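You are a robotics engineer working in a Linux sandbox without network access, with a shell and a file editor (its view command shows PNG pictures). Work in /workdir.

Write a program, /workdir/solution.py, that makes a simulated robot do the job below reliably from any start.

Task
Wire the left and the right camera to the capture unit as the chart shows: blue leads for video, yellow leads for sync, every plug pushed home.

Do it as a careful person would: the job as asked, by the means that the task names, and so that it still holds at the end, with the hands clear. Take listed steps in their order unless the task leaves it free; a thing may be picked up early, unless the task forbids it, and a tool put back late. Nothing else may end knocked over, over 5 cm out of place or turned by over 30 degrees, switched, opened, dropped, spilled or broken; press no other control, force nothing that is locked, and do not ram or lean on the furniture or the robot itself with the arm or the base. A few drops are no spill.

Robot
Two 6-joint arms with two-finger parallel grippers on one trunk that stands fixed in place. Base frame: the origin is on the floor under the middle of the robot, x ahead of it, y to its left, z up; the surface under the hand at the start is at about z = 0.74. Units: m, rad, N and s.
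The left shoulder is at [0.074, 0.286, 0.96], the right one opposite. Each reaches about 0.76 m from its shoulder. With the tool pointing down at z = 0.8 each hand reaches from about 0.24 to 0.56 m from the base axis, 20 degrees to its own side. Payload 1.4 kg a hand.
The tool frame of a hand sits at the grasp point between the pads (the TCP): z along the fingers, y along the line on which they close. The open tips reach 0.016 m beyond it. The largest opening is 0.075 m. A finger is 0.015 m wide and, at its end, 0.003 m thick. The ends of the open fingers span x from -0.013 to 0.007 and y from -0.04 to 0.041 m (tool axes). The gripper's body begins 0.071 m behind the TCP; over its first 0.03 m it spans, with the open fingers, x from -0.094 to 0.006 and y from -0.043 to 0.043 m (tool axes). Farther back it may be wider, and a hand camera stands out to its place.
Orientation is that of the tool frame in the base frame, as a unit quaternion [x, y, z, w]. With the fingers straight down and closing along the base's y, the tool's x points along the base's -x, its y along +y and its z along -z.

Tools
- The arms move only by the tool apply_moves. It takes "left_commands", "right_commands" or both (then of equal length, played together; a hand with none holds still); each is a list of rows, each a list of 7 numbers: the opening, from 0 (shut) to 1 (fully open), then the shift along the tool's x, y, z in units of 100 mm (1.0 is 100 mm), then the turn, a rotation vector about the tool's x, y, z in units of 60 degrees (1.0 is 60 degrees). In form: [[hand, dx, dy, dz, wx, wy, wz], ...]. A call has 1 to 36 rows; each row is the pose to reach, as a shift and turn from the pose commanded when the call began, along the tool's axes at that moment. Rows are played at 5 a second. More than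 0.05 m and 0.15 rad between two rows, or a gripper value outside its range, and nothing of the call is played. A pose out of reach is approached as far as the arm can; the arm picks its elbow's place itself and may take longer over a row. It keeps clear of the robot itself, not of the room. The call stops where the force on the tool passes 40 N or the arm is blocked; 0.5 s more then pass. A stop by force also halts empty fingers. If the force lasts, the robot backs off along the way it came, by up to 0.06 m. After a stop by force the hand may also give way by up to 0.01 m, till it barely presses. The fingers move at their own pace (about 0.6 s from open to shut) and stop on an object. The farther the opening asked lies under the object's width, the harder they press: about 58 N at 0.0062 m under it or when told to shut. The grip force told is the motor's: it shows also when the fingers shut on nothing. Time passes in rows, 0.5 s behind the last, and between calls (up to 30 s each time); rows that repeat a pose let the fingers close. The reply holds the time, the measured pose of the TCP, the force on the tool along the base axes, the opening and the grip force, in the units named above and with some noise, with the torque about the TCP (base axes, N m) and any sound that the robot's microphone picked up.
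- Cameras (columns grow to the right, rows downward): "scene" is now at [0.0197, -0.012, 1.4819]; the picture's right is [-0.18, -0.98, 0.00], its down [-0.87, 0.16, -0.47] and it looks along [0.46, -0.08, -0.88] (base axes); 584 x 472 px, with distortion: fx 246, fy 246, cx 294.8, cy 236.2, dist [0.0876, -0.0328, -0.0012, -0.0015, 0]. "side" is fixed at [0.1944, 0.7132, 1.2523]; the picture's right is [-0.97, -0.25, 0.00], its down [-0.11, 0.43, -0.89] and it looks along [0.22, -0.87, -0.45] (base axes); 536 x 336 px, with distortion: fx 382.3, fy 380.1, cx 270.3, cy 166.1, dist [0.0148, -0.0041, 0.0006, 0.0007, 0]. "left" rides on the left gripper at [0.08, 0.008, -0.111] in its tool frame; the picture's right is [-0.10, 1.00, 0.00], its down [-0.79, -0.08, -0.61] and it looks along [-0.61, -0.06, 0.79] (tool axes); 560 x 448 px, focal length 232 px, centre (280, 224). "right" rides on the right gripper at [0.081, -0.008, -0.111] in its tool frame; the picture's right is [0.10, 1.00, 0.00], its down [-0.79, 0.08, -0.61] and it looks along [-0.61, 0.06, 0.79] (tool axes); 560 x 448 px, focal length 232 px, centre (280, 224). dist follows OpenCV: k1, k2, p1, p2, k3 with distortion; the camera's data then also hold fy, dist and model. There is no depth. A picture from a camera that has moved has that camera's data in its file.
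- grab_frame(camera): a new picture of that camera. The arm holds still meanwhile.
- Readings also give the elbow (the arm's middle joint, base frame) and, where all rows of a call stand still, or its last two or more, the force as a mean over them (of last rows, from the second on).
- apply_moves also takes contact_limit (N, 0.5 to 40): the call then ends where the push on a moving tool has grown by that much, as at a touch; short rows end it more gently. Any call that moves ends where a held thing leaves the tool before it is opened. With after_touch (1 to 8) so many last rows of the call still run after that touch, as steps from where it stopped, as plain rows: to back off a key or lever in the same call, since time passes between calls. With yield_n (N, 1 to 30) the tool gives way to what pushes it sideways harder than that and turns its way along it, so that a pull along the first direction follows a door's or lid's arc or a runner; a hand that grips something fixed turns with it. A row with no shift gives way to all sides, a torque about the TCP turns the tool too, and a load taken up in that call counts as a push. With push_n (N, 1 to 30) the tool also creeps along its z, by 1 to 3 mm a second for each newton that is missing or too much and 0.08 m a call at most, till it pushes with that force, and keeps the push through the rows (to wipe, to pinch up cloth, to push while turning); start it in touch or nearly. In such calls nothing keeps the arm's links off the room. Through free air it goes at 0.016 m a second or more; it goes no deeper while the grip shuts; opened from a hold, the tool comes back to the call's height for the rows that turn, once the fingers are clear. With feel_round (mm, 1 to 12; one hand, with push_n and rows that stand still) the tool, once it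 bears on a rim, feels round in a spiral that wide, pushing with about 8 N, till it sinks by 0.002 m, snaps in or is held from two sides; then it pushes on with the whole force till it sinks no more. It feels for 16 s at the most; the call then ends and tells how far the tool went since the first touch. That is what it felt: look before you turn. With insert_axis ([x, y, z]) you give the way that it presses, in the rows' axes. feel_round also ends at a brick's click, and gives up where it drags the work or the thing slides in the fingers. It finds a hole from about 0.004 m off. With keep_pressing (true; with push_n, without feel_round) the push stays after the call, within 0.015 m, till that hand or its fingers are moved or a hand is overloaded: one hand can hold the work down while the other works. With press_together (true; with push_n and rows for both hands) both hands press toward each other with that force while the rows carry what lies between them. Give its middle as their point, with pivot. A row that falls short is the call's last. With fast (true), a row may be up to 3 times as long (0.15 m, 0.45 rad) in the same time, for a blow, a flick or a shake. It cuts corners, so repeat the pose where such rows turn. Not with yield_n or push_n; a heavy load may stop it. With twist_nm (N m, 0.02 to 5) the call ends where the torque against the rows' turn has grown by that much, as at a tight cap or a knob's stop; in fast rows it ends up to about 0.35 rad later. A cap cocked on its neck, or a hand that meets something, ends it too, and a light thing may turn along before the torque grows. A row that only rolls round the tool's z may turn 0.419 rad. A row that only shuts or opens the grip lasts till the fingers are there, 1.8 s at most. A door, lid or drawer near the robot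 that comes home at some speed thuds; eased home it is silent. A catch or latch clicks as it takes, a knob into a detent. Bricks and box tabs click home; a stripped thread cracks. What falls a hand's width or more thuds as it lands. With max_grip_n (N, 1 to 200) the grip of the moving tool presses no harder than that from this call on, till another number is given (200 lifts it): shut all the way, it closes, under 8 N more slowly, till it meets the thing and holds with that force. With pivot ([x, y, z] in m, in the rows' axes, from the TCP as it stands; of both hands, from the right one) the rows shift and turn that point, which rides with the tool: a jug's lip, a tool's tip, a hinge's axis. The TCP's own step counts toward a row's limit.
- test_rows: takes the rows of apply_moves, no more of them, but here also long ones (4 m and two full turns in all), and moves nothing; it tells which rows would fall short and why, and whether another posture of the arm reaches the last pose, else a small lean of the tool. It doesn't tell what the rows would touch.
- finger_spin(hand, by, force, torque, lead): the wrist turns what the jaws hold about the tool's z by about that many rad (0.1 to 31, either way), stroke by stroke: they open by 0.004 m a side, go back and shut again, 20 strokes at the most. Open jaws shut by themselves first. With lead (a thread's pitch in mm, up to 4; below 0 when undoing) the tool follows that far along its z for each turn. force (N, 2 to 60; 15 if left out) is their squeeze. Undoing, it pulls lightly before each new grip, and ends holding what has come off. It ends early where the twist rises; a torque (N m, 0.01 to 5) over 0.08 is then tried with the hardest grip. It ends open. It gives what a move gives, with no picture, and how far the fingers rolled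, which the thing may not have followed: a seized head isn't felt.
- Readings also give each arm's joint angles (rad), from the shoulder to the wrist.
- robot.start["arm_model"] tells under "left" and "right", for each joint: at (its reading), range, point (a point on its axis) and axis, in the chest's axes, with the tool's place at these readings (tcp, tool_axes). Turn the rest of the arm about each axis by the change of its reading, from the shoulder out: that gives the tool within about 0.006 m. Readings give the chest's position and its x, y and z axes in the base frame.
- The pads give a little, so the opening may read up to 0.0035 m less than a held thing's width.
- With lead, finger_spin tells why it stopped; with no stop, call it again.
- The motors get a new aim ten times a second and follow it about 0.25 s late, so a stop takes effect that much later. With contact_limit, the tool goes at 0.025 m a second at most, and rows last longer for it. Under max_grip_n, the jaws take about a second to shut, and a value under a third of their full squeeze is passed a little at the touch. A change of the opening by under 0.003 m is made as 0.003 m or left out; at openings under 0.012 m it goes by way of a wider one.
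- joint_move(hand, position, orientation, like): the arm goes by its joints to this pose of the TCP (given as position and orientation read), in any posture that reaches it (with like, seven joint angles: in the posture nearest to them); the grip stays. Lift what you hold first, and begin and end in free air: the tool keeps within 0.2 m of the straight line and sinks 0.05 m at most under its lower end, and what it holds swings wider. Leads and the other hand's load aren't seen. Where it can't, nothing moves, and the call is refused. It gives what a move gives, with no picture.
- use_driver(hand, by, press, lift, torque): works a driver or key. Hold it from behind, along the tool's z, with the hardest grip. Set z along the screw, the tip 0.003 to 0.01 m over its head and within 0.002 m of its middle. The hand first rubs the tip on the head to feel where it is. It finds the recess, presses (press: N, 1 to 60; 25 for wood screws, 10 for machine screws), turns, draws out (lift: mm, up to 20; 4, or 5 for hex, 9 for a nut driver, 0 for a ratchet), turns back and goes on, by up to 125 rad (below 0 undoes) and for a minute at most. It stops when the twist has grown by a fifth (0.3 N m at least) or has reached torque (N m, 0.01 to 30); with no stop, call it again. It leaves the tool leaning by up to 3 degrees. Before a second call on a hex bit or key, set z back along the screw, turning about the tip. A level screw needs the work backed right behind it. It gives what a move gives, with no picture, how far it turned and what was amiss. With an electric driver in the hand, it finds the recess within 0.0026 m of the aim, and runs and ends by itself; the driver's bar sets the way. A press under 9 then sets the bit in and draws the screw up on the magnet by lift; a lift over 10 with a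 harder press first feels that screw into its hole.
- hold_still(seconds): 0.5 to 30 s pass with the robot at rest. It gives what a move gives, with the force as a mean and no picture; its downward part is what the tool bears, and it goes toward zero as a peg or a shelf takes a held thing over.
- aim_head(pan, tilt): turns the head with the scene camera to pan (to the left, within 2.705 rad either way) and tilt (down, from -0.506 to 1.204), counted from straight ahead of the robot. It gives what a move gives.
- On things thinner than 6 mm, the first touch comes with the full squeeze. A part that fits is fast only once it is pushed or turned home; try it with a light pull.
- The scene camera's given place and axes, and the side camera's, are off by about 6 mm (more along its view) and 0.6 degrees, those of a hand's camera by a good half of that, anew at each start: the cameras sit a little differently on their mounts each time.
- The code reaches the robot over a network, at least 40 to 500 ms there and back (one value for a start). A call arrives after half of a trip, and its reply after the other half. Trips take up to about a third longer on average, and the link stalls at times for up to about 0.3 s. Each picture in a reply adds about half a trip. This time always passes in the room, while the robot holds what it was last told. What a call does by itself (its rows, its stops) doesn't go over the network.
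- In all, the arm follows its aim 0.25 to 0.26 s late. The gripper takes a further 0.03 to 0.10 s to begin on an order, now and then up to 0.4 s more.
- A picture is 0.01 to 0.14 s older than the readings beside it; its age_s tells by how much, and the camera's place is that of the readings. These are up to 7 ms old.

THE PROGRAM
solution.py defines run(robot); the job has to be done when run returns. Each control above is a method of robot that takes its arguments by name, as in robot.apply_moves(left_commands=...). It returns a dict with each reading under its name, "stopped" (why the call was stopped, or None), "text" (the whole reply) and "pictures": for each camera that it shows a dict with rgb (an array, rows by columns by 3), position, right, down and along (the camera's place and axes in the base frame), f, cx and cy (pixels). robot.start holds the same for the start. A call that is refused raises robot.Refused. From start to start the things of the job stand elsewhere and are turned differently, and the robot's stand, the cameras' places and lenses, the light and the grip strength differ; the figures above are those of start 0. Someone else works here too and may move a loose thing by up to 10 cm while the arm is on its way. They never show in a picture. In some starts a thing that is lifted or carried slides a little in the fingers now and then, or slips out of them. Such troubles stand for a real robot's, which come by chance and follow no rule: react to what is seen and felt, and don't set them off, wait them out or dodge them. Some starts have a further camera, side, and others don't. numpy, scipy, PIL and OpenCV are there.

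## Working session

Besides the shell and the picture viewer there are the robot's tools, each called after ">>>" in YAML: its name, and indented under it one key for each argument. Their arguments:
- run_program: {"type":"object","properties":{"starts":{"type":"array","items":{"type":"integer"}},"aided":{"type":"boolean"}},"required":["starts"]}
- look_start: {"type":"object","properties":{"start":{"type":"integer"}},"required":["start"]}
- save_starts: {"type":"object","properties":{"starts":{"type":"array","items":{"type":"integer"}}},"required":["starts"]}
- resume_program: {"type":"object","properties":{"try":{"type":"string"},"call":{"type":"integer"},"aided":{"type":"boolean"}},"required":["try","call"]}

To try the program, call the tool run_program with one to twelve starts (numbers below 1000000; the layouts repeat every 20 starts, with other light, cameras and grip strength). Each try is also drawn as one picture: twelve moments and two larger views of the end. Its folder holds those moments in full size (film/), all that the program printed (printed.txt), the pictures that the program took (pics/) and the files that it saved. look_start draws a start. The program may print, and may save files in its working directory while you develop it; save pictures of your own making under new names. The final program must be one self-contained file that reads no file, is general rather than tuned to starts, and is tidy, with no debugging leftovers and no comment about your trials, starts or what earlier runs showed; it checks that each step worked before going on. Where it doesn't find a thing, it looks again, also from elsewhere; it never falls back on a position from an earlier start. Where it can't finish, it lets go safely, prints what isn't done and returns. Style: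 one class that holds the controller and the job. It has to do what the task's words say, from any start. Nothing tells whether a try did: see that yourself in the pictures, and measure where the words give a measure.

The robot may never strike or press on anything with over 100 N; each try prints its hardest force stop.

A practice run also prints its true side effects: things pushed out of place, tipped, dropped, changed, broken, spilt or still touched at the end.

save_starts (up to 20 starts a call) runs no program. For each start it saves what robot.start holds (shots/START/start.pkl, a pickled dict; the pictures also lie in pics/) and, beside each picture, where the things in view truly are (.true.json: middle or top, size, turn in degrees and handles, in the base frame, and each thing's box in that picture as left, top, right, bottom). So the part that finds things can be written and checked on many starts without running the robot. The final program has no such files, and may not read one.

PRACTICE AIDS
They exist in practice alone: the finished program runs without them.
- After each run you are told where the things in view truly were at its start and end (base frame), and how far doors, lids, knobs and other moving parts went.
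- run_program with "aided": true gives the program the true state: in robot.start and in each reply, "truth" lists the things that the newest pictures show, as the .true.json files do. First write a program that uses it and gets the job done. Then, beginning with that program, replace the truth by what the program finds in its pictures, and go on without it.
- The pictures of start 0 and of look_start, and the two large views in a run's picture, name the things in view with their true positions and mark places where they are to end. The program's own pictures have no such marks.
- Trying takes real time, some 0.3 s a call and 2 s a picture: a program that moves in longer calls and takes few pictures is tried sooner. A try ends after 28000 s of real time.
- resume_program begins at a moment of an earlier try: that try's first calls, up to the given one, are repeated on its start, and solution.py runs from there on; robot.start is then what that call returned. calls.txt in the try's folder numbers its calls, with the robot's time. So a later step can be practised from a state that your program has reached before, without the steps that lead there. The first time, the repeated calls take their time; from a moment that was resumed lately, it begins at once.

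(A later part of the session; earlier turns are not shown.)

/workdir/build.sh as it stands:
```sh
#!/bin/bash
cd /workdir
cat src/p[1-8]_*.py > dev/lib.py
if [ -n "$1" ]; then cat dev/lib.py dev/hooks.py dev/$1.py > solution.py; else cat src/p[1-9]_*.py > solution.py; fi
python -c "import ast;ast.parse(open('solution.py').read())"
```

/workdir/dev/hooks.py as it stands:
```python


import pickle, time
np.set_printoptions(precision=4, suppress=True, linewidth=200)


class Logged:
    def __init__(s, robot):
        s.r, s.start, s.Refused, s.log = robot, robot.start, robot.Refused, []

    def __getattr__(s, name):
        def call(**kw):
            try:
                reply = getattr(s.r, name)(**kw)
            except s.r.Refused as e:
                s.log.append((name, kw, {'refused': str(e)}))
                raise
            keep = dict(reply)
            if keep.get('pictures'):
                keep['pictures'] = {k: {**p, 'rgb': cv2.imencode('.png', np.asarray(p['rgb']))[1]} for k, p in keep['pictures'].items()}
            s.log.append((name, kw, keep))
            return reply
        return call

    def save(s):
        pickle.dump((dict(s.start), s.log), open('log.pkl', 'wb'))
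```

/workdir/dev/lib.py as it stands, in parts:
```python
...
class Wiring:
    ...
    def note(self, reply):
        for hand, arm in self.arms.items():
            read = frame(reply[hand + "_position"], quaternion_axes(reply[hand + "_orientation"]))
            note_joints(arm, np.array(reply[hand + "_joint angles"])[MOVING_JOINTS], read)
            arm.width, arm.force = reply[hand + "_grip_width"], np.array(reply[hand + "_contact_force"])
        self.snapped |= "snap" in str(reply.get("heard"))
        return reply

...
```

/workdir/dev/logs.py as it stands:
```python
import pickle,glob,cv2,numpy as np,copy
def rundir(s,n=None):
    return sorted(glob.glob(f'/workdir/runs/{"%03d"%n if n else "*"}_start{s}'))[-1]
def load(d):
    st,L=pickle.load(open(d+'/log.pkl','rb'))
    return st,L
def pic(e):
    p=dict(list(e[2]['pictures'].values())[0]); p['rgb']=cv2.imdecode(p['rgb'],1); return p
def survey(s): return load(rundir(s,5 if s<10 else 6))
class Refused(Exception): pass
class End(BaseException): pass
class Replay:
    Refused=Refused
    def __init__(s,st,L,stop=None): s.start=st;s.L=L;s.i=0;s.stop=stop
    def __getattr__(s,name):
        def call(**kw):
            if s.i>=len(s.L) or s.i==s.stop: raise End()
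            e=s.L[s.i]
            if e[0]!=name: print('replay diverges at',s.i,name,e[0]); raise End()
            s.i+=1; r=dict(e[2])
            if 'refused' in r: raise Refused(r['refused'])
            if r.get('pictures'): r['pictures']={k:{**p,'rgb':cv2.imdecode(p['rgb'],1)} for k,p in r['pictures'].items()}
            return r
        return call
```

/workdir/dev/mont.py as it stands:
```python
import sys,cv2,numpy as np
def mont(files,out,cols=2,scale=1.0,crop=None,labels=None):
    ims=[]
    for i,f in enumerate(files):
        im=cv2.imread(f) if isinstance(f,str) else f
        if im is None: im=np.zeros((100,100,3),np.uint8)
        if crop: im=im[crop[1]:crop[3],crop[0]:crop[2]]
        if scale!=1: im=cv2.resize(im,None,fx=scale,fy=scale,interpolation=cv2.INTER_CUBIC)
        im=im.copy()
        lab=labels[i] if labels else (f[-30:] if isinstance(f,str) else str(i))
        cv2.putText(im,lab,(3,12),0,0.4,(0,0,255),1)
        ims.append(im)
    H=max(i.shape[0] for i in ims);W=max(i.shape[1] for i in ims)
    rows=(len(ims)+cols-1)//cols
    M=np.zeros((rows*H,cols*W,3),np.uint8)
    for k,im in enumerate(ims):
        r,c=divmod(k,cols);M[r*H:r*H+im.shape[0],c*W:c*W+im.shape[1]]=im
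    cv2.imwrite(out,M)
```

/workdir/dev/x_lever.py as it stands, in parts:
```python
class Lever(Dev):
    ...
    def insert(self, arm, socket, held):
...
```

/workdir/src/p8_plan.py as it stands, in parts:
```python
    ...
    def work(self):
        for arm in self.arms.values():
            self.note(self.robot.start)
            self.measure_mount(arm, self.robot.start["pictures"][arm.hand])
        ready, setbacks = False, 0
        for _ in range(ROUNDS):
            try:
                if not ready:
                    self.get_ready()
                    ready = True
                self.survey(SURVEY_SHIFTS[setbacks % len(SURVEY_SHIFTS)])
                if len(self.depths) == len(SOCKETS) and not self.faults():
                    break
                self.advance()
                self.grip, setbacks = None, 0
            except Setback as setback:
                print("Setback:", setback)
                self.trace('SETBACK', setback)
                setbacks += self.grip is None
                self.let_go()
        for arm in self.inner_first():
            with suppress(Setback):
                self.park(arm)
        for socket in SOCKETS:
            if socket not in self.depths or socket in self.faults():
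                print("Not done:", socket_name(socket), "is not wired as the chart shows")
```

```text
    PLUG IN 0.93 ('camera', 'left', 0) left (0, 35, 0) 0.031 [332. 374. 747.] 90.0   0.1 s
    PLUG IN 1.38 ('camera', 'right', 0) right (0, 35, 0) 0.031 [ 341. -392.  747.] -78.0   0.1 s
    PLUG IN 1.37 ('camera', 'right', 1) right (0, 35, 0) 0.028 [ 259. -418.  747.] -96.0   0.1 s
5 [0.521 0.092] ['l', 'l', 'r', 'l', 'l', 'lr', 'r', 'lr'] 0.0072
    PLUG IN 0.31 ('camera', 'left', 1) left (-20, 35, 0) 0.033 [491. 462. 747.] 102.0   0.2 s
    PLUG IN 0.53 ('camera', 'left', 1) left (0, 35, 0) 0.028 [369. 430. 747.] 102.0   0.1 s
    PLUG IN 0.9 ('camera', 'right', 0) right (10, 35, 0) 0.034 [ 395. -228.  747.] -84.0   0.2 s
    PLUG IN 1.85 ('camera', 'left', 0) left (0, 35, 0) 0.031 [288. 402. 747.] 90.0   0.2 s
6 [ 0.501 -0.061] ['l', 'lr', 'r', 'rl', 'l', 'rl', 'r', 'r'] 0.0072
    PLUG IN 0.45 ('camera', 'left', 1) left (-10, 35, 0) 0.031 [409. 224. 747.] 96.0   0.1 s
    PLUG IN 0.58 ('camera', 'right', 0) right (0, 35, 0) 0.031 [ 383. -364.  747.] -96.0   0.1 s
    PLUG IN 0.52 ('camera', 'left', 0) left (0, 35, 0) 0.031 [343. 300. 747.] 96.0   0.1 s
    PLUG IN 1.7 ('camera', 'right', 1) right (10, 35, 0) 0.031 [ 294. -326.  747.] -90.0   0.2 s
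7 [0.555 0.047] ['l', 'l', 'r', 'lr', 'l', 'lr', 'r', 'rl'] 0.0072
    PLUG IN 0.13 ('camera', 'right', 1) right (0, 35, 0) 0.028 [ 498. -324.  747.] -90.0   0.1 s
    PLUG IN 1.14 ('camera', 'left', 0) left (0, 35, 0) 0.031 [423. 304. 747.] 84.0   0.1 s
    PLUG IN 1.46 ('camera', 'right', 1) right (10, 35, 0) 0.031 [ 321. -292.  747.] -96.0   0.2 s
    PLUG IN 1.42 ('camera', 'right', 0) right (0, 35, 0) 0.031 [ 392. -304.  747.] -90.0   0.2 s
8 [0.531 0.043] ['l', 'l', 'r', 'lr', 'l', 'lr', 'r', 'rl'] 0.0072
    PLUG IN 0.43 ('camera', 'right', 1) right (0, 35, 0) 0.028 [ 491. -218.  747.] -84.0   0.1 s
    PLUG IN 0.99 ('camera', 'right', 0) right (0, 35, 0) 0.031 [ 405. -332.  747.] -84.0   0.2 s
    PLUG IN 1.66 ('camera', 'right', 1) right (10, 35, 0) 0.031 [ 320. -264.  747.] -90.0   0.2 s
    PLUG IN 1.71 ('camera', 'left', 0) left (0, 35, 0) 0.031 [284. 418. 747.] 90.0   0.2 s
9 [ 0.484 -0.01 ] ['l', 'lr', 'r', 'lr', 'l', 'rl', 'r', 'rl'] 0.0072
    PLUG IN 0.63 ('camera', 'right', 1) right (0, 35, 0) 0.028 [ 380. -318.  747.] -90.0   0.1 s
    PLUG IN 0.42 ('camera', 'right', 0) right (0, 35, 0) 0.031 [ 464. -401.  747.] -72.0   0.1 s
    PLUG IN 1.21 ('camera', 'right', 1) right (0, 35, 0) 0.028 [ 345. -336.  747.] -84.0   0.1 s
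    PLUG IN 1.3 ('camera', 'left', 0) left (0, 35, 0) 0.031 [329. 334. 747.] 84.0   0.1 s
10 [0.541 0.09 ] ['l', 'l', 'r', 'l', 'l', 'lr', 'r', 'lr'] 0.0072
    PLUG IN 0.14 ('camera', 'right', 0) right (0, 35, 0) 0.031 [ 455. -304.  747.] -96.0   0.2 s
    PLUG IN 0.66 ('camera', 'right', 1) right (20, 35, 0) 0.033 [ 409. -214.  747.] -102.0   0.1 s
    PLUG IN 1.03 ('camera', 'right', 0) right (10, 35, 0) 0.034 [ 369. -252.  747.] -96.0   0.2 s
    PLUG IN 1.65 ('camera', 'left', 1) left (0, 35, 0) 0.028 [367. 352. 747.] 84.0   0.1 s
11 [ 0.494 -0.113] ['l', 'rl', 'r', 'rl', 'lr', 'r', 'r', 'r'] 0.0072
    PLUG IN 0.34 ('camera', 'right', 0) right (0, 35, 0) 0.031 [ 365. -436.  747.] -102.0   0.1 s
    PLUG IN 0.66 ('camera', 'left', 1) left (-10, 35, 0) 0.031 [428. 238. 747.] 90.0   0.1 s
    PLUG IN 0.74 ('camera', 'left', 1) right (0, 35, 0) 0.028 [365. 230. 747.] 96.0   0.1 s
    PLUG IN 1.86 ('camera', 'right', 0) right (0, 35, 0) 0.031 [ 250. -442.  747.] -90.0   0.1 s
12 [ 0.489 -0.015] ['l', 'lr', 'r', 'lr', 'l', 'rl', 'r', 'rl'] 0.0072
    PLUG IN 0.43 ('camera', 'right', 0) right (10, 35, 0) 0.034 [ 439. -196.  747.] -96.0   0.2 s
    PLUG IN 0.65 ('camera', 'right', 1) right (0, 35, 0) 0.028 [ 357. -328.  747.] -96.0   0.2 s
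    PLUG IN 0.97 ('camera', 'left', 1) left (0, 35, 0) 0.028 [333. 354. 747.] 96.0   0.1 s
    PLUG IN 2.56 ('unit', 'right', 0) right (0, 35, 0) 0.031 [250. 202. 747.] 90.0   0.2 s
13 [0.489 0.04 ] ['l', 'lr', 'r', 'lr', 'l', 'lr', 'r', 'rl'] 0.0072
    PLUG IN 0.34 ('camera', 'right', 0) right (0, 35, 0) 0.031 [ 478. -347.  747.] -72.0   0.1 s
    PLUG IN 0.58 ('camera', 'left', 1) left (0, 35, 0) 0.028 [343. 330. 747.] 102.0   0.1 s
    PLUG IN 1.38 ('camera', 'right', 1) right (0, 35, 0) 0.028 [ 331. -270.  747.] -84.0   0.2 s
    PLUG IN 2.5 ('unit', 'right', 0) right (0, 35, 0) 0.031 [259. 198. 747.] 84.0   0.2 s
14 [ 0.555 -0.023] ['l', 'lr', 'r', 'lr', 'l', 'rl', 'r', 'rl'] 0.0072
    PLUG IN 0.17 ('camera', 'right', 1) right (20, 35, 0) 0.033 [ 573. -394.  747.] -78.0   0.1 s
    PLUG IN 0.45 ('camera', 'left', 1) left (0, 35, 0) 0.028 [457. 336. 747.] 84.0   0.1 s
    PLUG IN 0.59 ('camera', 'left', 0) left (0, 35, 0) 0.031 [509. 332. 747.] 78.0   0.1 s
    PLUG IN 1.8 ('camera', 'left', 0) left (-10, 35, 0) 0.034 [299. 302. 747.] 96.0   0.1 s
15 [ 0.554 -0.104] ['l', 'rl', 'r', 'rl', 'l', 'r', 'r', 'r'] 0.0072
    PLUG IN 0.52 ('camera', 'left', 1) left (0, 35, 0) 0.028 [487. 266. 747.] 84.0   0.1 s
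    PLUG IN 0.62 ('camera', 'right', 0) right (0, 35, 0) 0.031 [ 407. -484.  747.] -96.0   0.1 s
    PLUG IN 1.27 ('camera', 'left', 0) left (0, 35, 0) 0.031 [380. 272. 747.] 90.0   0.1 s
    PLUG IN 1.52 ('camera', 'left', 1) left (-10, 35, 0) 0.031 [324. 262. 747.] 90.0   0.1 s
16 [ 0.518 -0.06 ] ['l', 'lr', 'r', 'rl', 'l', 'r', 'r', 'r'] 0.0072
    PLUG IN 0.25 ('camera', 'left', 1) left (0, 35, 0) 0.028 [471. 348. 747.] 84.0   0.1 s
    PLUG IN 0.89 ('camera', 'left', 0) left (0, 35, 0) 0.031 [397. 296. 747.] 84.0   0.1 s
    PLUG IN 1.01 ('camera', 'right', 1) right (0, 35, 0) 0.028 [ 364. -428.  747.] -90.0   0.1 s
    PLUG IN 1.96 ('camera', 'right', 0) right (0, 35, 0) 0.031 [ 247. -310.  747.] -96.0   0.1 s
17 [ 0.554 -0.108] ['l', 'rl', 'r', 'rl', 'l', 'r', 'r', 'r'] 0.0072
    PLUG IN 0.47 ('camera', 'right', 0) right (10, 35, 0) 0.034 [ 428. -377.  747.] -108.0   0.1 s
    PLUG IN 0.73 ('camera', 'right', 1) right (0, 35, 0) 0.028 [ 492. -301.  747.] -72.0   0.2 s
    SHIFT 1.36 ('camera', 'left', 1) left 0 (180, 35, 0) 0.028 [386. 187. 747.] 108.0 [  -1.   19.    0.   -0.   -0. -524.]   1.4 s
    PLUG IN 2.18 ('camera', 'right', 0) right (0, 35, 0) 0.031 [ 305. -368.  747.] -84.0   0.2 s
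18 [ 0.523 -0.011] ['l', 'lr', 'r', 'lr', 'l', 'rl', 'r', 'r'] 0.0072
    PLUG IN 0.27 ('camera', 'left', 0) left (0, 35, 0) 0.031 [460. 350. 747.] 90.0   0.1 s
    PLUG IN 0.82 ('camera', 'left', 1) left (0, 35, 0) 0.028 [418. 318. 747.] 90.0   0.2 s
    PLUG IN 1.42 ('camera', 'left', 0) left (-10, 35, 0) 0.034 [339. 306. 747.] 102.0   0.1 s
    PLUG IN 1.9 ('camera', 'left', 1) left (-10, 35, 0) 0.031 [264. 298. 747.] 90.0   0.1 s
19 [0.489 0.078] ['l', 'l', 'rl', 'lr', 'l', 'lr', 'r', 'lr'] 0.0072
    PLUG IN 0.33 ('camera', 'left', 1) left (0, 35, 0) 0.028 [412. 468. 747.] 90.0   0.1 s
    PLUG IN 0.43 ('camera', 'right', 0) right (0, 35, 0) 0.031 [ 371. -298.  747.] -96.0   0.1 s
    PLUG IN 0.81 ('camera', 'left', 1) left (0, 35, 0) 0.028 [361. 388. 747.] 96.0   0.1 s
    PLUG IN 2.09 ('camera', 'left', 0) left (0, 35, 0) 0.031 [265. 328. 747.] 84.0   0.2 s
real	0m17.512s
user	0m17.092s
sys	0m0.068s
```

```bash
cd /workdir && python - <<'EOF'
p='/workdir/src/p8_plan.py'; s=open(p).read()
s=s.replace('''        for arm in self.arms.values():
            self.note(self.robot.start)
            self.measure_mount''','''        self.note(self.robot.start)
        for arm in self.arms.values():
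            self.measure_mount''')
open(p,'w').write(s)
EOF
./build.sh x_job
```

```text
(no output)
```

>>> run_program:
  starts: [0,1,5,8]
  aided: true

```text
start 0: the program ran to its end; ended at 1572 s after 550 calls; force stops 0; side effects: none; picture: runs/014_start0/film.png
truly, at the start (base frame, m): video lead middle [0.243, -0.04, 0.743]; video plug middle [0.263, 0.208, 0.747], turned -5.0 degrees; video plug middle [0.222, -0.288, 0.747], turned 175.0 degrees; sync lead middle [0.395, -0.036, 0.743]; sync plug middle [0.367, 0.223, 0.747], turned 4.0 degrees; sync plug middle [0.423, -0.295, 0.747], turned -175.0 degrees; video lead middle [0.325, -0.03, 0.743]; video plug middle [0.333, 0.219, 0.747], turned -2.0 degrees; video plug middle [0.316, -0.278, 0.747], turned 178.0 degrees; sync lead middle [0.401, -0.11, 0.746]; sync plug middle [0.411, 0.151, 0.747], turned 177.0 degrees; sync plug middle [0.401, -0.371, 0.747], turned 1.0 degrees
truly, at the end (base frame, m): video lead middle [0.209, -0.06, 0.679]; video plug middle [0.4, -0.062, 0.75], turned 0.0 degrees; video plug middle [0.146, -0.059, 0.471], turned 6.0 degrees; sync lead middle [0.354, -0.009, 0.765]; sync plug middle [0.473, 0.112, 0.8], turned -90.0 degrees; sync plug middle [0.473, -0.136, 0.795], turned -90.0 degrees; video lead middle [0.335, 0.02, 0.765]; video plug middle [0.472, 0.148, 0.8], turned -90.0 degrees; video plug middle [0.414, -0.041, 0.749], turned -69.0 degrees; sync lead middle [0.341, -0.212, 0.764]; sync plug middle [0.411, -0.131, 0.75], turned 96.0 degrees; sync plug middle [0.473, -0.368, 0.8], turned 89.0 degrees
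Setback: a pose is out of the left arm's reach
Setback: the fingers did not close on the plug as they should
Setback: no plug can be taken as the leads lie
Setback: a video cable is no longer where it was seen
Setback: a video cable is no longer where it was seen
Setback: a video cable is no longer where it was seen
Setback: a video plug is no longer where it was seen
Setback: a video plug is no longer where it was seen
Setback: a video plug is no longer where it was seen
Setback: a video plug is no longer where it was seen
Setback: a video plug is not between the fingers
Setback: a video plug is no longer where it was seen
Not done: the left video socket of the unit is not wired as the chart shows
Not done: the right video socket of the camera is not wired as the chart shows
Not done: the right video socket of the unit is not wired as the chart shows
Not done: the right sync socket of the unit is not wired as the chart shows
seated 4 surveys 24

start 1: the program ran to its end; ended at 771 s after 351 calls; force stops 0; side effects: none; picture: runs/014_start1/film.png
truly, at the start (base frame, m): video lead middle [0.241, 0.099, 0.743]; video plug middle [0.233, 0.348, 0.747], turned 2.0 degrees; video plug middle [0.249, -0.149, 0.747], turned -178.0 degrees; sync lead middle [0.298, 0.073, 0.743]; sync plug middle [0.294, 0.334, 0.747], turned 1.0 degrees; sync plug middle [0.302, -0.188, 0.747], turned -179.0 degrees; video lead middle [0.444, 0.109, 0.743]; video plug middle [0.435, 0.358, 0.747], turned 3.0 degrees; video plug middle [0.45, -0.139, 0.747], turned -178.0 degrees; sync lead middle [0.392, 0.003, 0.743]; sync plug middle [0.394, 0.263, 0.747], turned 8.0 degrees; sync plug middle [0.361, -0.256, 0.747], turned 173.0 degrees
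truly, at the end (base frame, m): video lead middle [0.357, -0.053, 0.768]; video plug middle [0.472, 0.066, 0.795], turned -90.0 degrees; video plug middle [0.472, -0.182, 0.8], turned -91.0 degrees; sync lead middle [0.351, 0.144, 0.767]; sync plug middle [0.473, 0.262, 0.8], turned -90.0 degrees; sync plug middle [0.473, 0.014, 0.795], turned -90.0 degrees; video lead middle [0.379, 0.155, 0.774]; video plug middle [0.472, 0.298, 0.8], turned -89.0 degrees; sync lead middle [0.375, -0.076, 0.767]; sync plug middle [0.473, -0.038, 0.795], turned -91.0 degrees; sync plug middle [0.473, -0.218, 0.8], turned -91.0 degrees
Setback: the plug has slid in the fingers
seated 8 surveys 12

start 5: the program ran to its end; ended at 675 s after 296 calls; force stops 0; side effects: none; picture: runs/014_start5/film.png
truly, at the start (base frame, m): video lead middle [0.294, 0.138, 0.743]; video plug middle [0.304, 0.386, 0.747], turned -2.0 degrees; video plug middle [0.285, -0.111, 0.747], turned 178.0 degrees; sync lead middle [0.453, 0.162, 0.744]; sync plug middle [0.388, 0.414, 0.747], turned 12.0 degrees; sync plug middle [0.51, -0.092, 0.747], turned -169.0 degrees; video lead middle [0.418, 0.029, 0.744]; video plug middle [0.479, 0.266, 0.748], turned -25.0 degrees; video plug middle [0.409, -0.219, 0.747], turned -178.0 degrees; sync lead middle [0.494, 0.194, 0.743]; sync plug middle [0.511, 0.447, 0.747], turned 13.0 degrees; sync plug middle [0.44, -0.057, 0.747], turned 175.0 degrees
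truly, at the end (base frame, m): video lead middle [0.418, 0.214, 0.77]; video plug middle [0.522, 0.348, 0.8], turned -89.0 degrees; video plug middle [0.522, 0.167, 0.795], turned -88.0 degrees; sync lead middle [0.437, -0.008, 0.774]; sync plug middle [0.523, 0.012, 0.795], turned 89.0 degrees; sync plug middle [0.523, -0.168, 0.8], turned 89.0 degrees; video lead middle [0.411, -0.007, 0.764]; video plug middle [0.522, 0.116, 0.795], turned -90.0 degrees; video plug middle [0.522, -0.132, 0.8], turned -90.0 degrees; sync lead middle [0.434, 0.14, 0.773]; sync plug middle [0.523, 0.311, 0.8], turned -89.0 degrees; sync plug middle [0.523, 0.064, 0.795], turned -89.0 degrees
seated 8 surveys 9

start 8: the program ran to its end; ended at 839 s after 362 calls; force stops 0; side effects: none; picture: runs/014_start8/film.png
truly, at the start (base frame, m): video lead middle [0.29, 0.163, 0.743]; video plug middle [0.304, 0.411, 0.747], turned -3.0 degrees; video plug middle [0.276, -0.085, 0.747], turned 177.0 degrees; sync lead middle [0.333, 0.014, 0.743]; sync plug middle [0.351, 0.274, 0.747], turned -4.0 degrees; sync plug middle [0.313, -0.247, 0.747], turned 176.0 degrees; video lead middle [0.386, -0.068, 0.743]; video plug middle [0.376, 0.18, 0.747], turned 2.0 degrees; video plug middle [0.394, -0.317, 0.747], turned -178.0 degrees; sync lead middle [0.488, 0.053, 0.743]; sync plug middle [0.492, 0.314, 0.747], turned -1.0 degrees; sync plug middle [0.483, -0.207, 0.747], turned 179.0 degrees
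truly, at the end (base frame, m): video lead middle [0.4, 0.214, 0.768]; video plug middle [0.523, 0.298, 0.8], turned -90.0 degrees; video plug middle [0.523, 0.118, 0.795], turned -90.0 degrees; sync lead middle [0.4, 0.14, 0.771]; sync plug middle [0.523, 0.262, 0.8], turned -90.0 degrees; sync plug middle [0.523, 0.014, 0.795], turned -90.0 degrees; video lead middle [0.408, -0.058, 0.77]; video plug middle [0.522, 0.066, 0.795], turned -90.0 degrees; video plug middle [0.522, -0.182, 0.8], turned -90.0 degrees; sync lead middle [0.395, -0.129, 0.767]; sync plug middle [0.523, -0.038, 0.795], turned -90.0 degrees; sync plug middle [0.523, -0.218, 0.8], turned -90.0 degrees
Setback: the sockets are not in sight
seated 8 surveys 11
```

View /workdir/runs/014_start1/film.png

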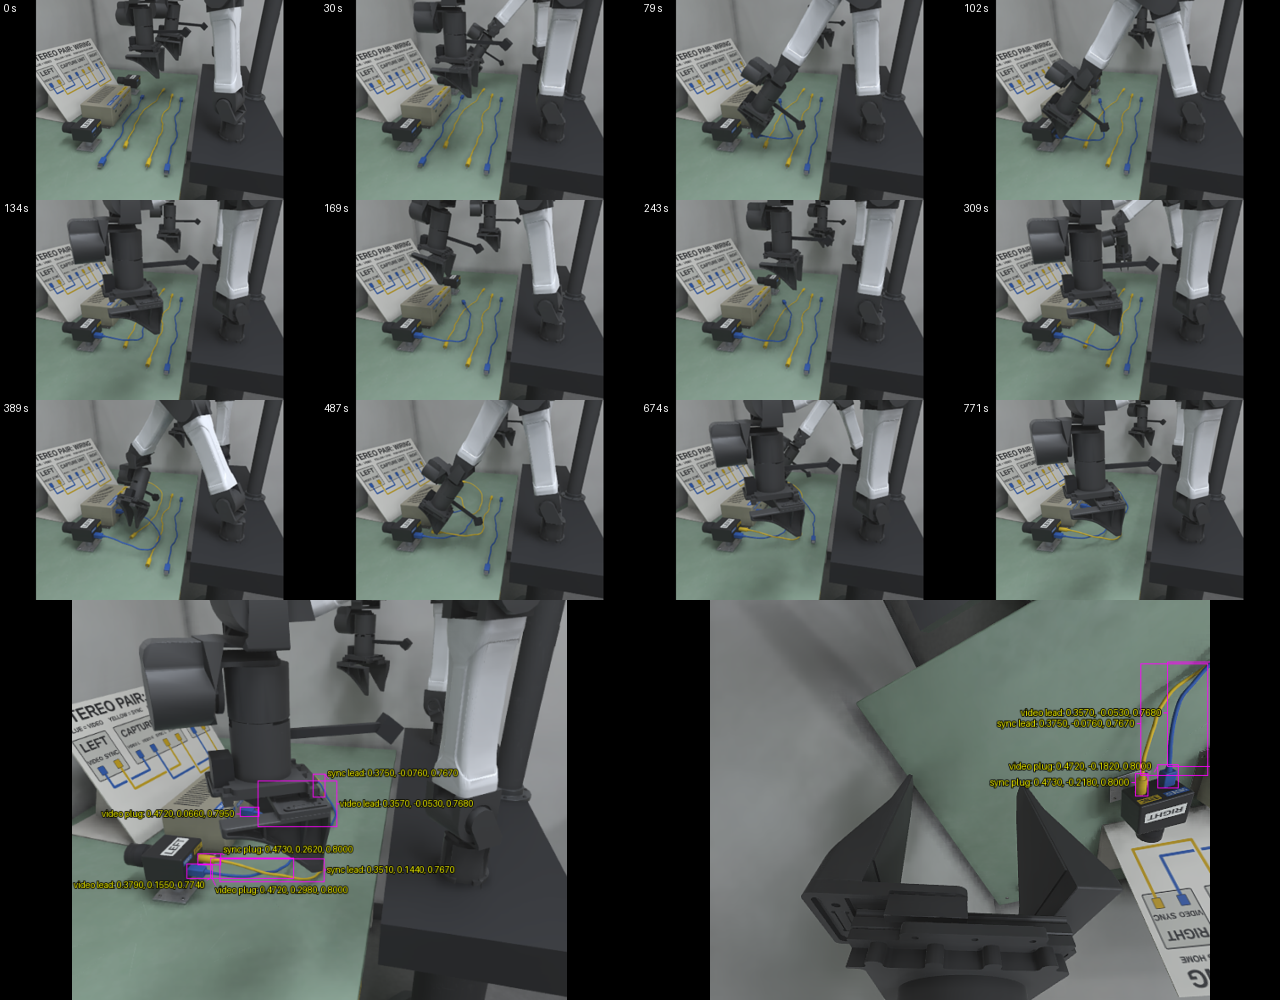

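```bash
cd /workdir && cat > dev/maps.py <<'EOF'
import sys,glob; sys.path.insert(0,'/workdir/dev')
from mont import mont
from logs import rundir
d=rundir(int(sys.argv[1]),int(sys.argv[2])); f=sorted(glob.glob(d+'/map*.png'))
a,b=(int(sys.argv[3]),int(sys.argv[4])) if len(sys.argv)>3 else (0,99)
mont(f[a:b],'/workdir/view/a.png',3,1.0,labels=[x[-9:-4] for x in f[a:b]])
EOF
python dev/maps.py 0 14 0 18; grep -E "SURVEY|PLUG IN|SHIFT|SETBACK|UNPLUG" runs/014_start0/trace.txt | cut -c1-200
```

```text
26 SURVEY 0 0 c11 by207 pp | 0 c7 by207 pp | 1 c11 by96 pp | 1 c10 by96 pp []
26 PLUG IN 0.66 ('camera', 'left', 1) left (-10, 35, 0) 0.0308 [372. 232. 747.] 90.0
57 SURVEY 1 0 c20 by210 pp | 0 c7 by210 pp | 1 c9 by100 pp | 1 c19 by100 Sp [-0.4]
57 PLUG IN -0.45 ('unit', 'left', 1) right (0, 35, 0) 0.0204 [ 413.5 -293.9  747. ] -84.0
85 SURVEY 2 0 c7 by216 pp | 0 c11 by216 pp | 1 c38 by121 SH | 1 c32 by121 SH [-0.5 -0.5]
85 PLUG IN 1.25 ('camera', 'left', 0) left (-10, 35, 0) 0.0336 [337.5 227.9 747. ] 84.0
113 SURVEY 3 0 c6 by411 pp | 0 c17 by411 pS | 1 c15 by109 pp | 1 c50 by109 SS [-0.3 -0.3 -0.4]
113 PLUG IN -0.7 ('unit', 'left', 0) right (0, 35, 0) 0.0312 [ 306.9 -257.7  747. ] -78.0
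141 SURVEY 4 0 c7 by1420 pp | 0 c21 by1420 SS | 1 c45 by11 SH | 1 c33 by11 SH [-0.3 -0.1 -0.3 -0.4]
141 PLUG IN 2.76 ('unit', 'right', 0) left (-10, 35, 0) 0.0336 [270.9 219.7 747. ] 78.0
145 SETBACK a pose is out of the left arm's reach
156 SURVEY 5 0 c7 by1432 pp | 0 c21 by1432 SS | 1 c45 by93 SH | 1 c34 by93 SH [-0.5 -0.1 -0.3 -0.4]
156 SHIFT 3.08 ('camera', 'right', 0) right 0 (0, 35, -25) 0.0252 [ 206.5 -299.9  747. ] -96.0 [ 56.9  -4.5   0.   -0.   -0.  261.8]
174 SETBACK the fingers did not close on the plug as they should
186 SURVEY 6 0 c7 by1363 pp | 0 c21 by1363 SS | 1 c15 by133 pp | 1 c33 by133 SS [-0.3 -0.  -0.3 -0.3]
186 PLUG IN 0.99 ('camera', 'right', 1) right (0, 35, 0) 0.0284 [ 392.3 -375.3  747. ] -72.0
219 SURVEY 7 0 c7 by1438 pp | 0 c21 by1438 SS | 1 c16 by292 pS | 1 c23 by292 SS [-0.3 -0.  -0.4 -0.4 -0.3]
219 PLUG IN -0.67 ('unit', 'right', 1) right (0, 35, 0) 0.0284 [383.7  62.8 747. ] 66.0
261 SURVEY 8 0 c7 by1356 pp | 0 c30 by1356 SS | 1 c49 by20 SH | 1 c22 by20 SS [-0.3  0.  -0.5 -0.4 -0.3 -0.2]
261 PLUG IN 2.81 ('unit', 'right', 0) right (0, 35, 0) 0.0312 [265.5 211.9 747. ] 84.0
290 SURVEY 9 0 c44 by47 SH | 0 c29 by47 SS | 1 c26 by157 SS | 1 c24 by157 SS [-0.2 -0.1 -0.2 -0.3 -0.4 -0.2 -0.3]
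290 SHIFT 1.31 ('camera', 'right', 0) left 29 (-15, 35, 0) 0.0256 [ 109.1 -342.2  743. ] -112.0 [ 49.9 -25.4   0.    0.    0.    0. ]
312 SURVEY 10 0 c46 by49 SH | 0 c30 by49 SS | 1 c38 by39 SS | 1 c40 by39 SS [-0.2 -0.  -0.2 -0.6 -0.3 -0.4 -0.2]
312 UNPLUG ('unit', 'right', 1)
334 SURVEY 11 0 c40 by4 SH | 0 c27 by4 SS | 1 c36 by1268 SH | 1 c29 by1268 SS [-0.2  0.  -0.1 -0.4 -0.2 -0.2]
334 SETBACK no plug can be taken as the leads lie
342 SURVEY 12 0 c49 by9 SH | 0 c27 by9 SS | 1 c37 by1244 SH | 1 c29 by1244 SS [-0.2  0.  -0.  -0.6 -0.3 -0.3]
342 SHIFT 2.35 ('camera', 'right', 0) right 29 (-15, 35, 25) 0.0196 [ 163.4 -259.7  743. ] -90.0 [ 53.6 -16.3   0.    0.    0.    0. ]
347 SETBACK a video cable is no longer where it was seen
359 SURVEY 13 0 c50 by9 SH | 0 c28 by9 SS | 1 c37 by1241 SH | 1 c30 by1241 SS [-0.5  0.  -0.2 -0.5 -0.2 -0.3]
359 SHIFT 2.23 ('camera', 'right', 0) right 31 (-15, 35, 14) 0.0196 [  61.9 -231.3  743. ] -124.0 [39.5 39.7  0.   0.   0.   0. ]
364 SETBACK a video cable is no longer where it was seen
376 SURVEY 14 0 c49 by5 SH | 0 c29 by5 SS | 1 c37 by1253 SH | 1 c29 by1253 SS [-0.4 -0.  -0.2 -0.6 -0.1 -0.4]
376 SHIFT 2.86 ('camera', 'right', 0) left 37 (15, 10, 0) 0.0256 [  74.4 -237.8  743. ] -110.0 [ 47.  -30.4   0.    0.    0.    0. ]
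381 SETBACK a video cable is no longer where it was seen
393 SURVEY 15 0 c51 by33 SH | 0 c34 by33 SS | 1 c37 by1250 SH | 1 c29 by1250 SS [-0.3 -0.  -0.1 -0.5 -0.1 -0.3]
393 UNPLUG ('unit', 'right', 0)
415 SURVEY 16 0 c50 by91 pH | 0 c25 by91 SS | 1 c35 by1230 SH | 1 c29 by1230 SS [-0.2  0.1 -0.6 -0.3 -0.3]
415 SHIFT 2.28 ('camera', 'right', 0) right 0 (0, 35, 0) 0.0232 [407.3 -90.3 747. ] -18.0 [   8.3 -105.     0.     0.    -0.  -261.8]
419 SETBACK a video plug is no longer where it was seen
430 SURVEY 17 0 c49 by95 pH | 0 c25 by95 SS | 1 c34 by1233 SH | 1 c25 by1233 SS [-0.5  0.2 -0.5 -0.3 -0.4]
430 SHIFT 2.86 ('camera', 'right', 0) right 0 (0, 10, 0) 0.0232 [409.7 -86.9 747. ] -12.0 [ 20.7  97.1   0.   -0.   -0.  261.8]
434 SETBACK a video plug is no longer where it was seen
445 SURVEY 18 0 c49 by97 pH | 0 c25 by97 SS | 1 c35 by1218 SH | 1 c27 by1218 SS [-0.3  0.1 -0.5 -0.3 -0.4]
445 SHIFT 3.54 ('camera', 'right', 0) left 0 (0, 35, 0) 0.0232 [407.7 -86.9 747. ] -12.0 [20.8 97.8  0.   0.   0.  -0. ]
449 SETBACK a video plug is no longer where it was seen
460 SURVEY 19 0 c49 by101 pH | 0 c26 by101 SS | 1 c35 by1222 SH | 1 c26 by1222 SS [-0.5  0.2 -0.4 -0.2 -0.3]
460 SHIFT 3.78 ('camera', 'right', 0) left 0 (0, 10, 0) 0.0232 [407.7 -86.9 747. ] -12.0 [ 20.7  97.1   0.   -0.   -0.  261.8]
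464 SETBACK a video plug is no longer where it was seen
475 SURVEY 20 0 c48 by111 pH | 0 c24 by111 SS | 1 c34 by1230 SH | 1 c26 by1230 SS [-0.2  0.2 -0.4 -0.3 -0.4]
475 SHIFT 3.86 ('camera', 'right', 0) right 0 (15, 35, 0) 0.0268 [409.7 -88.9 747. ] -12.0 [20.8 97.8  0.  -0.   0.   0. ]
487 SETBACK a video plug is not between the fingers
498 SURVEY 21 0 c49 by100 pH | 0 c25 by100 SS | 1 c33 by1147 SH | 1 c24 by1147 SS [-0.3  0.3 -0.5 -0.3 -0.3]
498 SHIFT 4.21 ('camera', 'right', 0) right 0 (-15, 35, 0) 0.0268 [409.7 -82.9 747. ] -12.0 [20.8 97.8  0.   0.  -0.   0. ]
519 SURVEY 22 0 c52 by83 pH | 0 c27 by83 SS | 1 c35 by1112 SH | 1 c27 by1112 SS [-0.3  3.6 -0.6 -0.4 -0.5]
519 UNPLUG ('unit', 'left', 0)
541 SURVEY 23 0 c60 by891 pH | 0 c48 by891 SH | 1 c44 by1877 SH | 1 c27 by1877 SS [-0.3 -0.5 -0.5 -0.2]
541 PLUG IN 3.02 ('unit', 'right', 0) right (0, 35, 0) 0.0312 [418.4 -36.6 747. ] 42.0
545 SETBACK a video plug is no longer where it was seen
```

View /workdir/view/a.png

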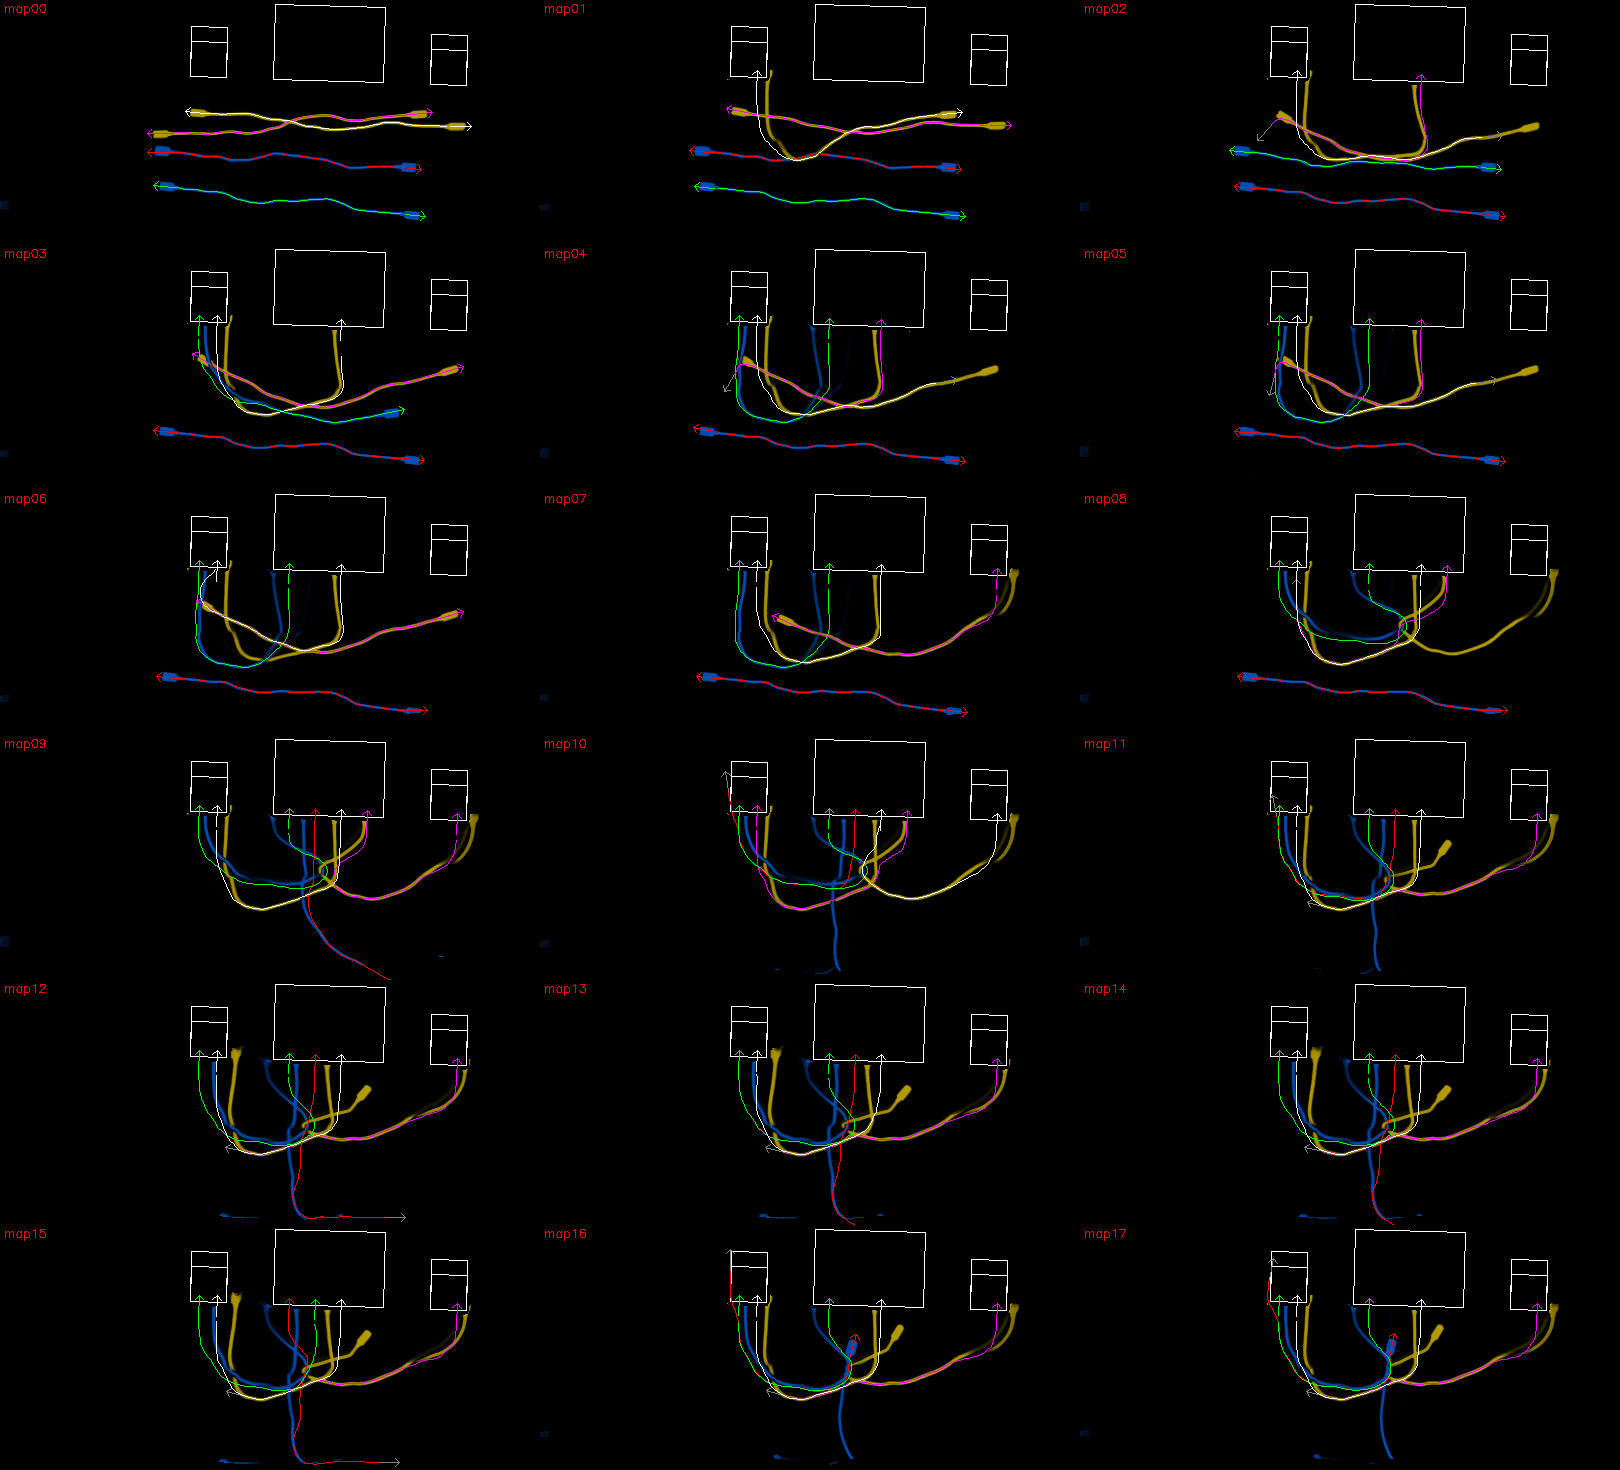

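```bash
cd /workdir && sed -n '/^141 PLUG/,/^186 SURV/p' runs/014_start0/trace.txt | cut -c1-180; echo; grep -B14 SETBACK runs/014_start1/trace.txt | cut -c1-200; echo; grep -B12 SETBACK runs/014_start8/trace.txt | cut -c1-200; echo; grep -B3 "SETBACK a video plug" runs/014_start0/trace.txt | grep -v SURV | cut -c1-200
```

```text
141 PLUG IN 2.76 ('unit', 'right', 0) left (-10, 35, 0) 0.0336 [270.9 219.7 747. ] 78.0
145 hover 63 0.9265 [-2.3  4.   0.9 14.8  3.1 94.6]
145 SETBACK a pose is out of the left arm's reach
156 SURVEY 5 0 c7 by1432 pp | 0 c21 by1432 SS | 1 c45 by93 SH | 1 c34 by93 SH [-0.5 -0.1 -0.3 -0.4]
156 SHIFT 3.08 ('camera', 'right', 0) right 0 (0, 35, -25) 0.0252 [ 206.5 -299.9  747. ] -96.0 [ 56.9  -4.5   0.   -0.   -0.  261.8]
161 hover 54 0.9474 [-1.4  4.1 -1.1  3.6 27.4 -7. ]
162 touch 0.003 [ -2.2  -1.5  12.  -16.2  31.8   3.9] [-0.4  2.  14. ]
164 down 42 0.7925 [  2.9  -0.5  -2.6 -47.9  53.  -41.2] [ 8.4 -4.1 12.3]
166 touch 0.003 [ 0.8  0.1 -2.8  0.3 -0.2  1.7] [-2.2 -3.7  4.6]
167 touch 0.006 [ 0.5  0.  -3.1 -0.8  0.3  0.9] [2.8 0.  7.8]
168 down 31 0.8378 [ -0.3  -0.1   0.3  39.  -12.1  -5. ] [-4.9  2.6 -3.1]
169 shut 0.0
171 shut 0.0
173 shut 0.0
174 SETBACK the fingers did not close on the plug as they should
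186 SURVEY 6 0 c7 by1363 pp | 0 c21 by1363 SS | 1 c15 by133 pp | 1 c33 by133 SS [-0.3 -0.  -0.3 -0.3]

65 touch 0.006 [ 0.5 -2.  -2.2 -3.6  1.7  0.4] [-4.  -5.7  3.9]
66 down 36 0.7826 [  0.5   4.1  -1.1  14.5   8.8 158.3] [ 2.9 -0.3 -2.2]
67 shut 0.0148
81 SURVEY 2 0 c20 by1663 pS | 0 c8 by1663 pp | 1 c26 by192 pp | 1 c21 by192 pp [-0.4]
81 PLUG IN -0.7 ('unit', 'left', 0) right (0, 35, 0) 0.0312 [447.  -92.1 747. ] -60.0
85 hover 60 0.9677 [  1.1  -4.6  -2.6  14.5  43.4 -35.2]
86 touch 0.003 [-0.7  1.5 -1.1  3.1  1.   6.3] [1.2 2.  5.3]
87 touch 0.006 [-0.2  1.9 -0.9  4.4 -0.9  5. ] [-5.1 -3.2  3.5]
88 down 50 0.8621 [ 2.3  0.6 -1.1  9.1  3.  -9.9] [-0.5  0.1 -0.9]
89 shut 0.0151
91 held 0 40 0.678 [  0.6   1.   -0.1   9.1 -14.4  31.3] [ 1.1  1.  -1.2  9.8 28.9 31.1] [8.8]
92 feel 0.008 [2.3] [-6.3 -7.3 -0.8]
93 face [1.8]
93 held 6 51 0.6986 [   0.     0.     4.1    3.  -350.8   -2.3] [  -0.5    0.8    7.5   18.1 -321.8   26.7] [0.]
94 SETBACK the plug has slid in the fingers

44 push 8 [ 1.5 -0.1 -0.4  1.3 22.8  1.8] False
47 held 0 35 0.7447 [ 0.  -0.1 -0.  -0.9  3.1 -0.3] [ 0.5  0.1 -1.3 -1.7 -7.7  0.4] [7.8]
48 stroke [0.  0.5] [ 1.6  0.2 -0.1 -0.9  6.   0.4]
49 push 8 [ 7.9 -0.3  0.2  0.1  5.7  1.9] False
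50 push 20 [13.9 -0.1  0.   3.8 -3.   0.6] True
61 SURVEY 1 0 c15 by927 pp | 0 c8 by927 pp | 1 c18 by849 pp | 1 c20 by849 pS [-0.5]
61 PLUG IN -0.7 ('unit', 'right', 1) left (0, 35, 0) 0.0284 [460.3 217.3 747. ] 72.0
65 hover 52 0.9811 [ -5.4   2.2  -0.7  -3.   28.9 -22.6]
66 touch 0.003 [ 0.3  0.2 -2.2  0.1  1.1  0.2] [0.7 0.7 1.1]
67 touch 0.006 [ 0.1  0.2 -2.5  7.5 -3.1 -2.2] [ 1.9 -0.7  5.2]
68 down 47 1.0 [-2.6  0.5 -0.1 -0.9 -6.5 -0.8] [-0.4 -0.5 -2.4]
69 shut 0.0124
72 SETBACK the sockets are not in sight

415 SHIFT 2.28 ('camera', 'right', 0) right 0 (0, 35, 0) 0.0232 [407.3 -90.3 747. ] -18.0 [   8.3 -105.     0.     0.    -0.  -261.8]
419 hover 13 0.2241 [  -0.1   -4.3    0.3   46.9  -20.6 -137.5]
419 SETBACK a video plug is no longer where it was seen
430 SHIFT 2.86 ('camera', 'right', 0) right 0 (0, 10, 0) 0.0232 [409.7 -86.9 747. ] -12.0 [ 20.7  97.1   0.   -0.   -0.  261.8]
434 hover 28 0.3836 [ -4.4  -0.7  -0.2 -26.5  -9.1  24.4]
434 SETBACK a video plug is no longer where it was seen
445 SHIFT 3.54 ('camera', 'right', 0) left 0 (0, 35, 0) 0.0232 [407.7 -86.9 747. ] -12.0 [20.8 97.8  0.   0.   0.  -0. ]
449 hover 20 0.2703 [-10.7  14.1  -1.    6.5  29.9 487. ]
449 SETBACK a video plug is no longer where it was seen
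460 SHIFT 3.78 ('camera', 'right', 0) left 0 (0, 10, 0) 0.0232 [407.7 -86.9 747. ] -12.0 [ 20.7  97.1   0.   -0.   -0.  261.8]
464 hover 25 0.4808 [ 3.7 -7.2  1.  50.6  3.5 23.1]
464 SETBACK a video plug is no longer where it was seen
--
484 down 32 0.8649 [ -0.8   1.3  -0.1  37.5 -11.5 240.9] [8.4 9.7 0.7]
486 touch 0.003 [  6.5   2.5   0.8  12.  -27.5  -6.2] [0.5 1.1 2.9]
487 down 18 0.3913 [  1.5   2.1  -0.8 -10.1 109.8 -31.8] [ 3.3 -1.1  0.9]
487 SETBACK a video plug is not between the fingers
--
541 PLUG IN 3.02 ('unit', 'right', 0) right (0, 35, 0) 0.0312 [418.4 -36.6 747. ] 42.0
545 hover 23 0.3538 [  -0.5   -3.4    0.6   25.7   24.6 -371.8]
545 SETBACK a video plug is no longer where it was seen
```

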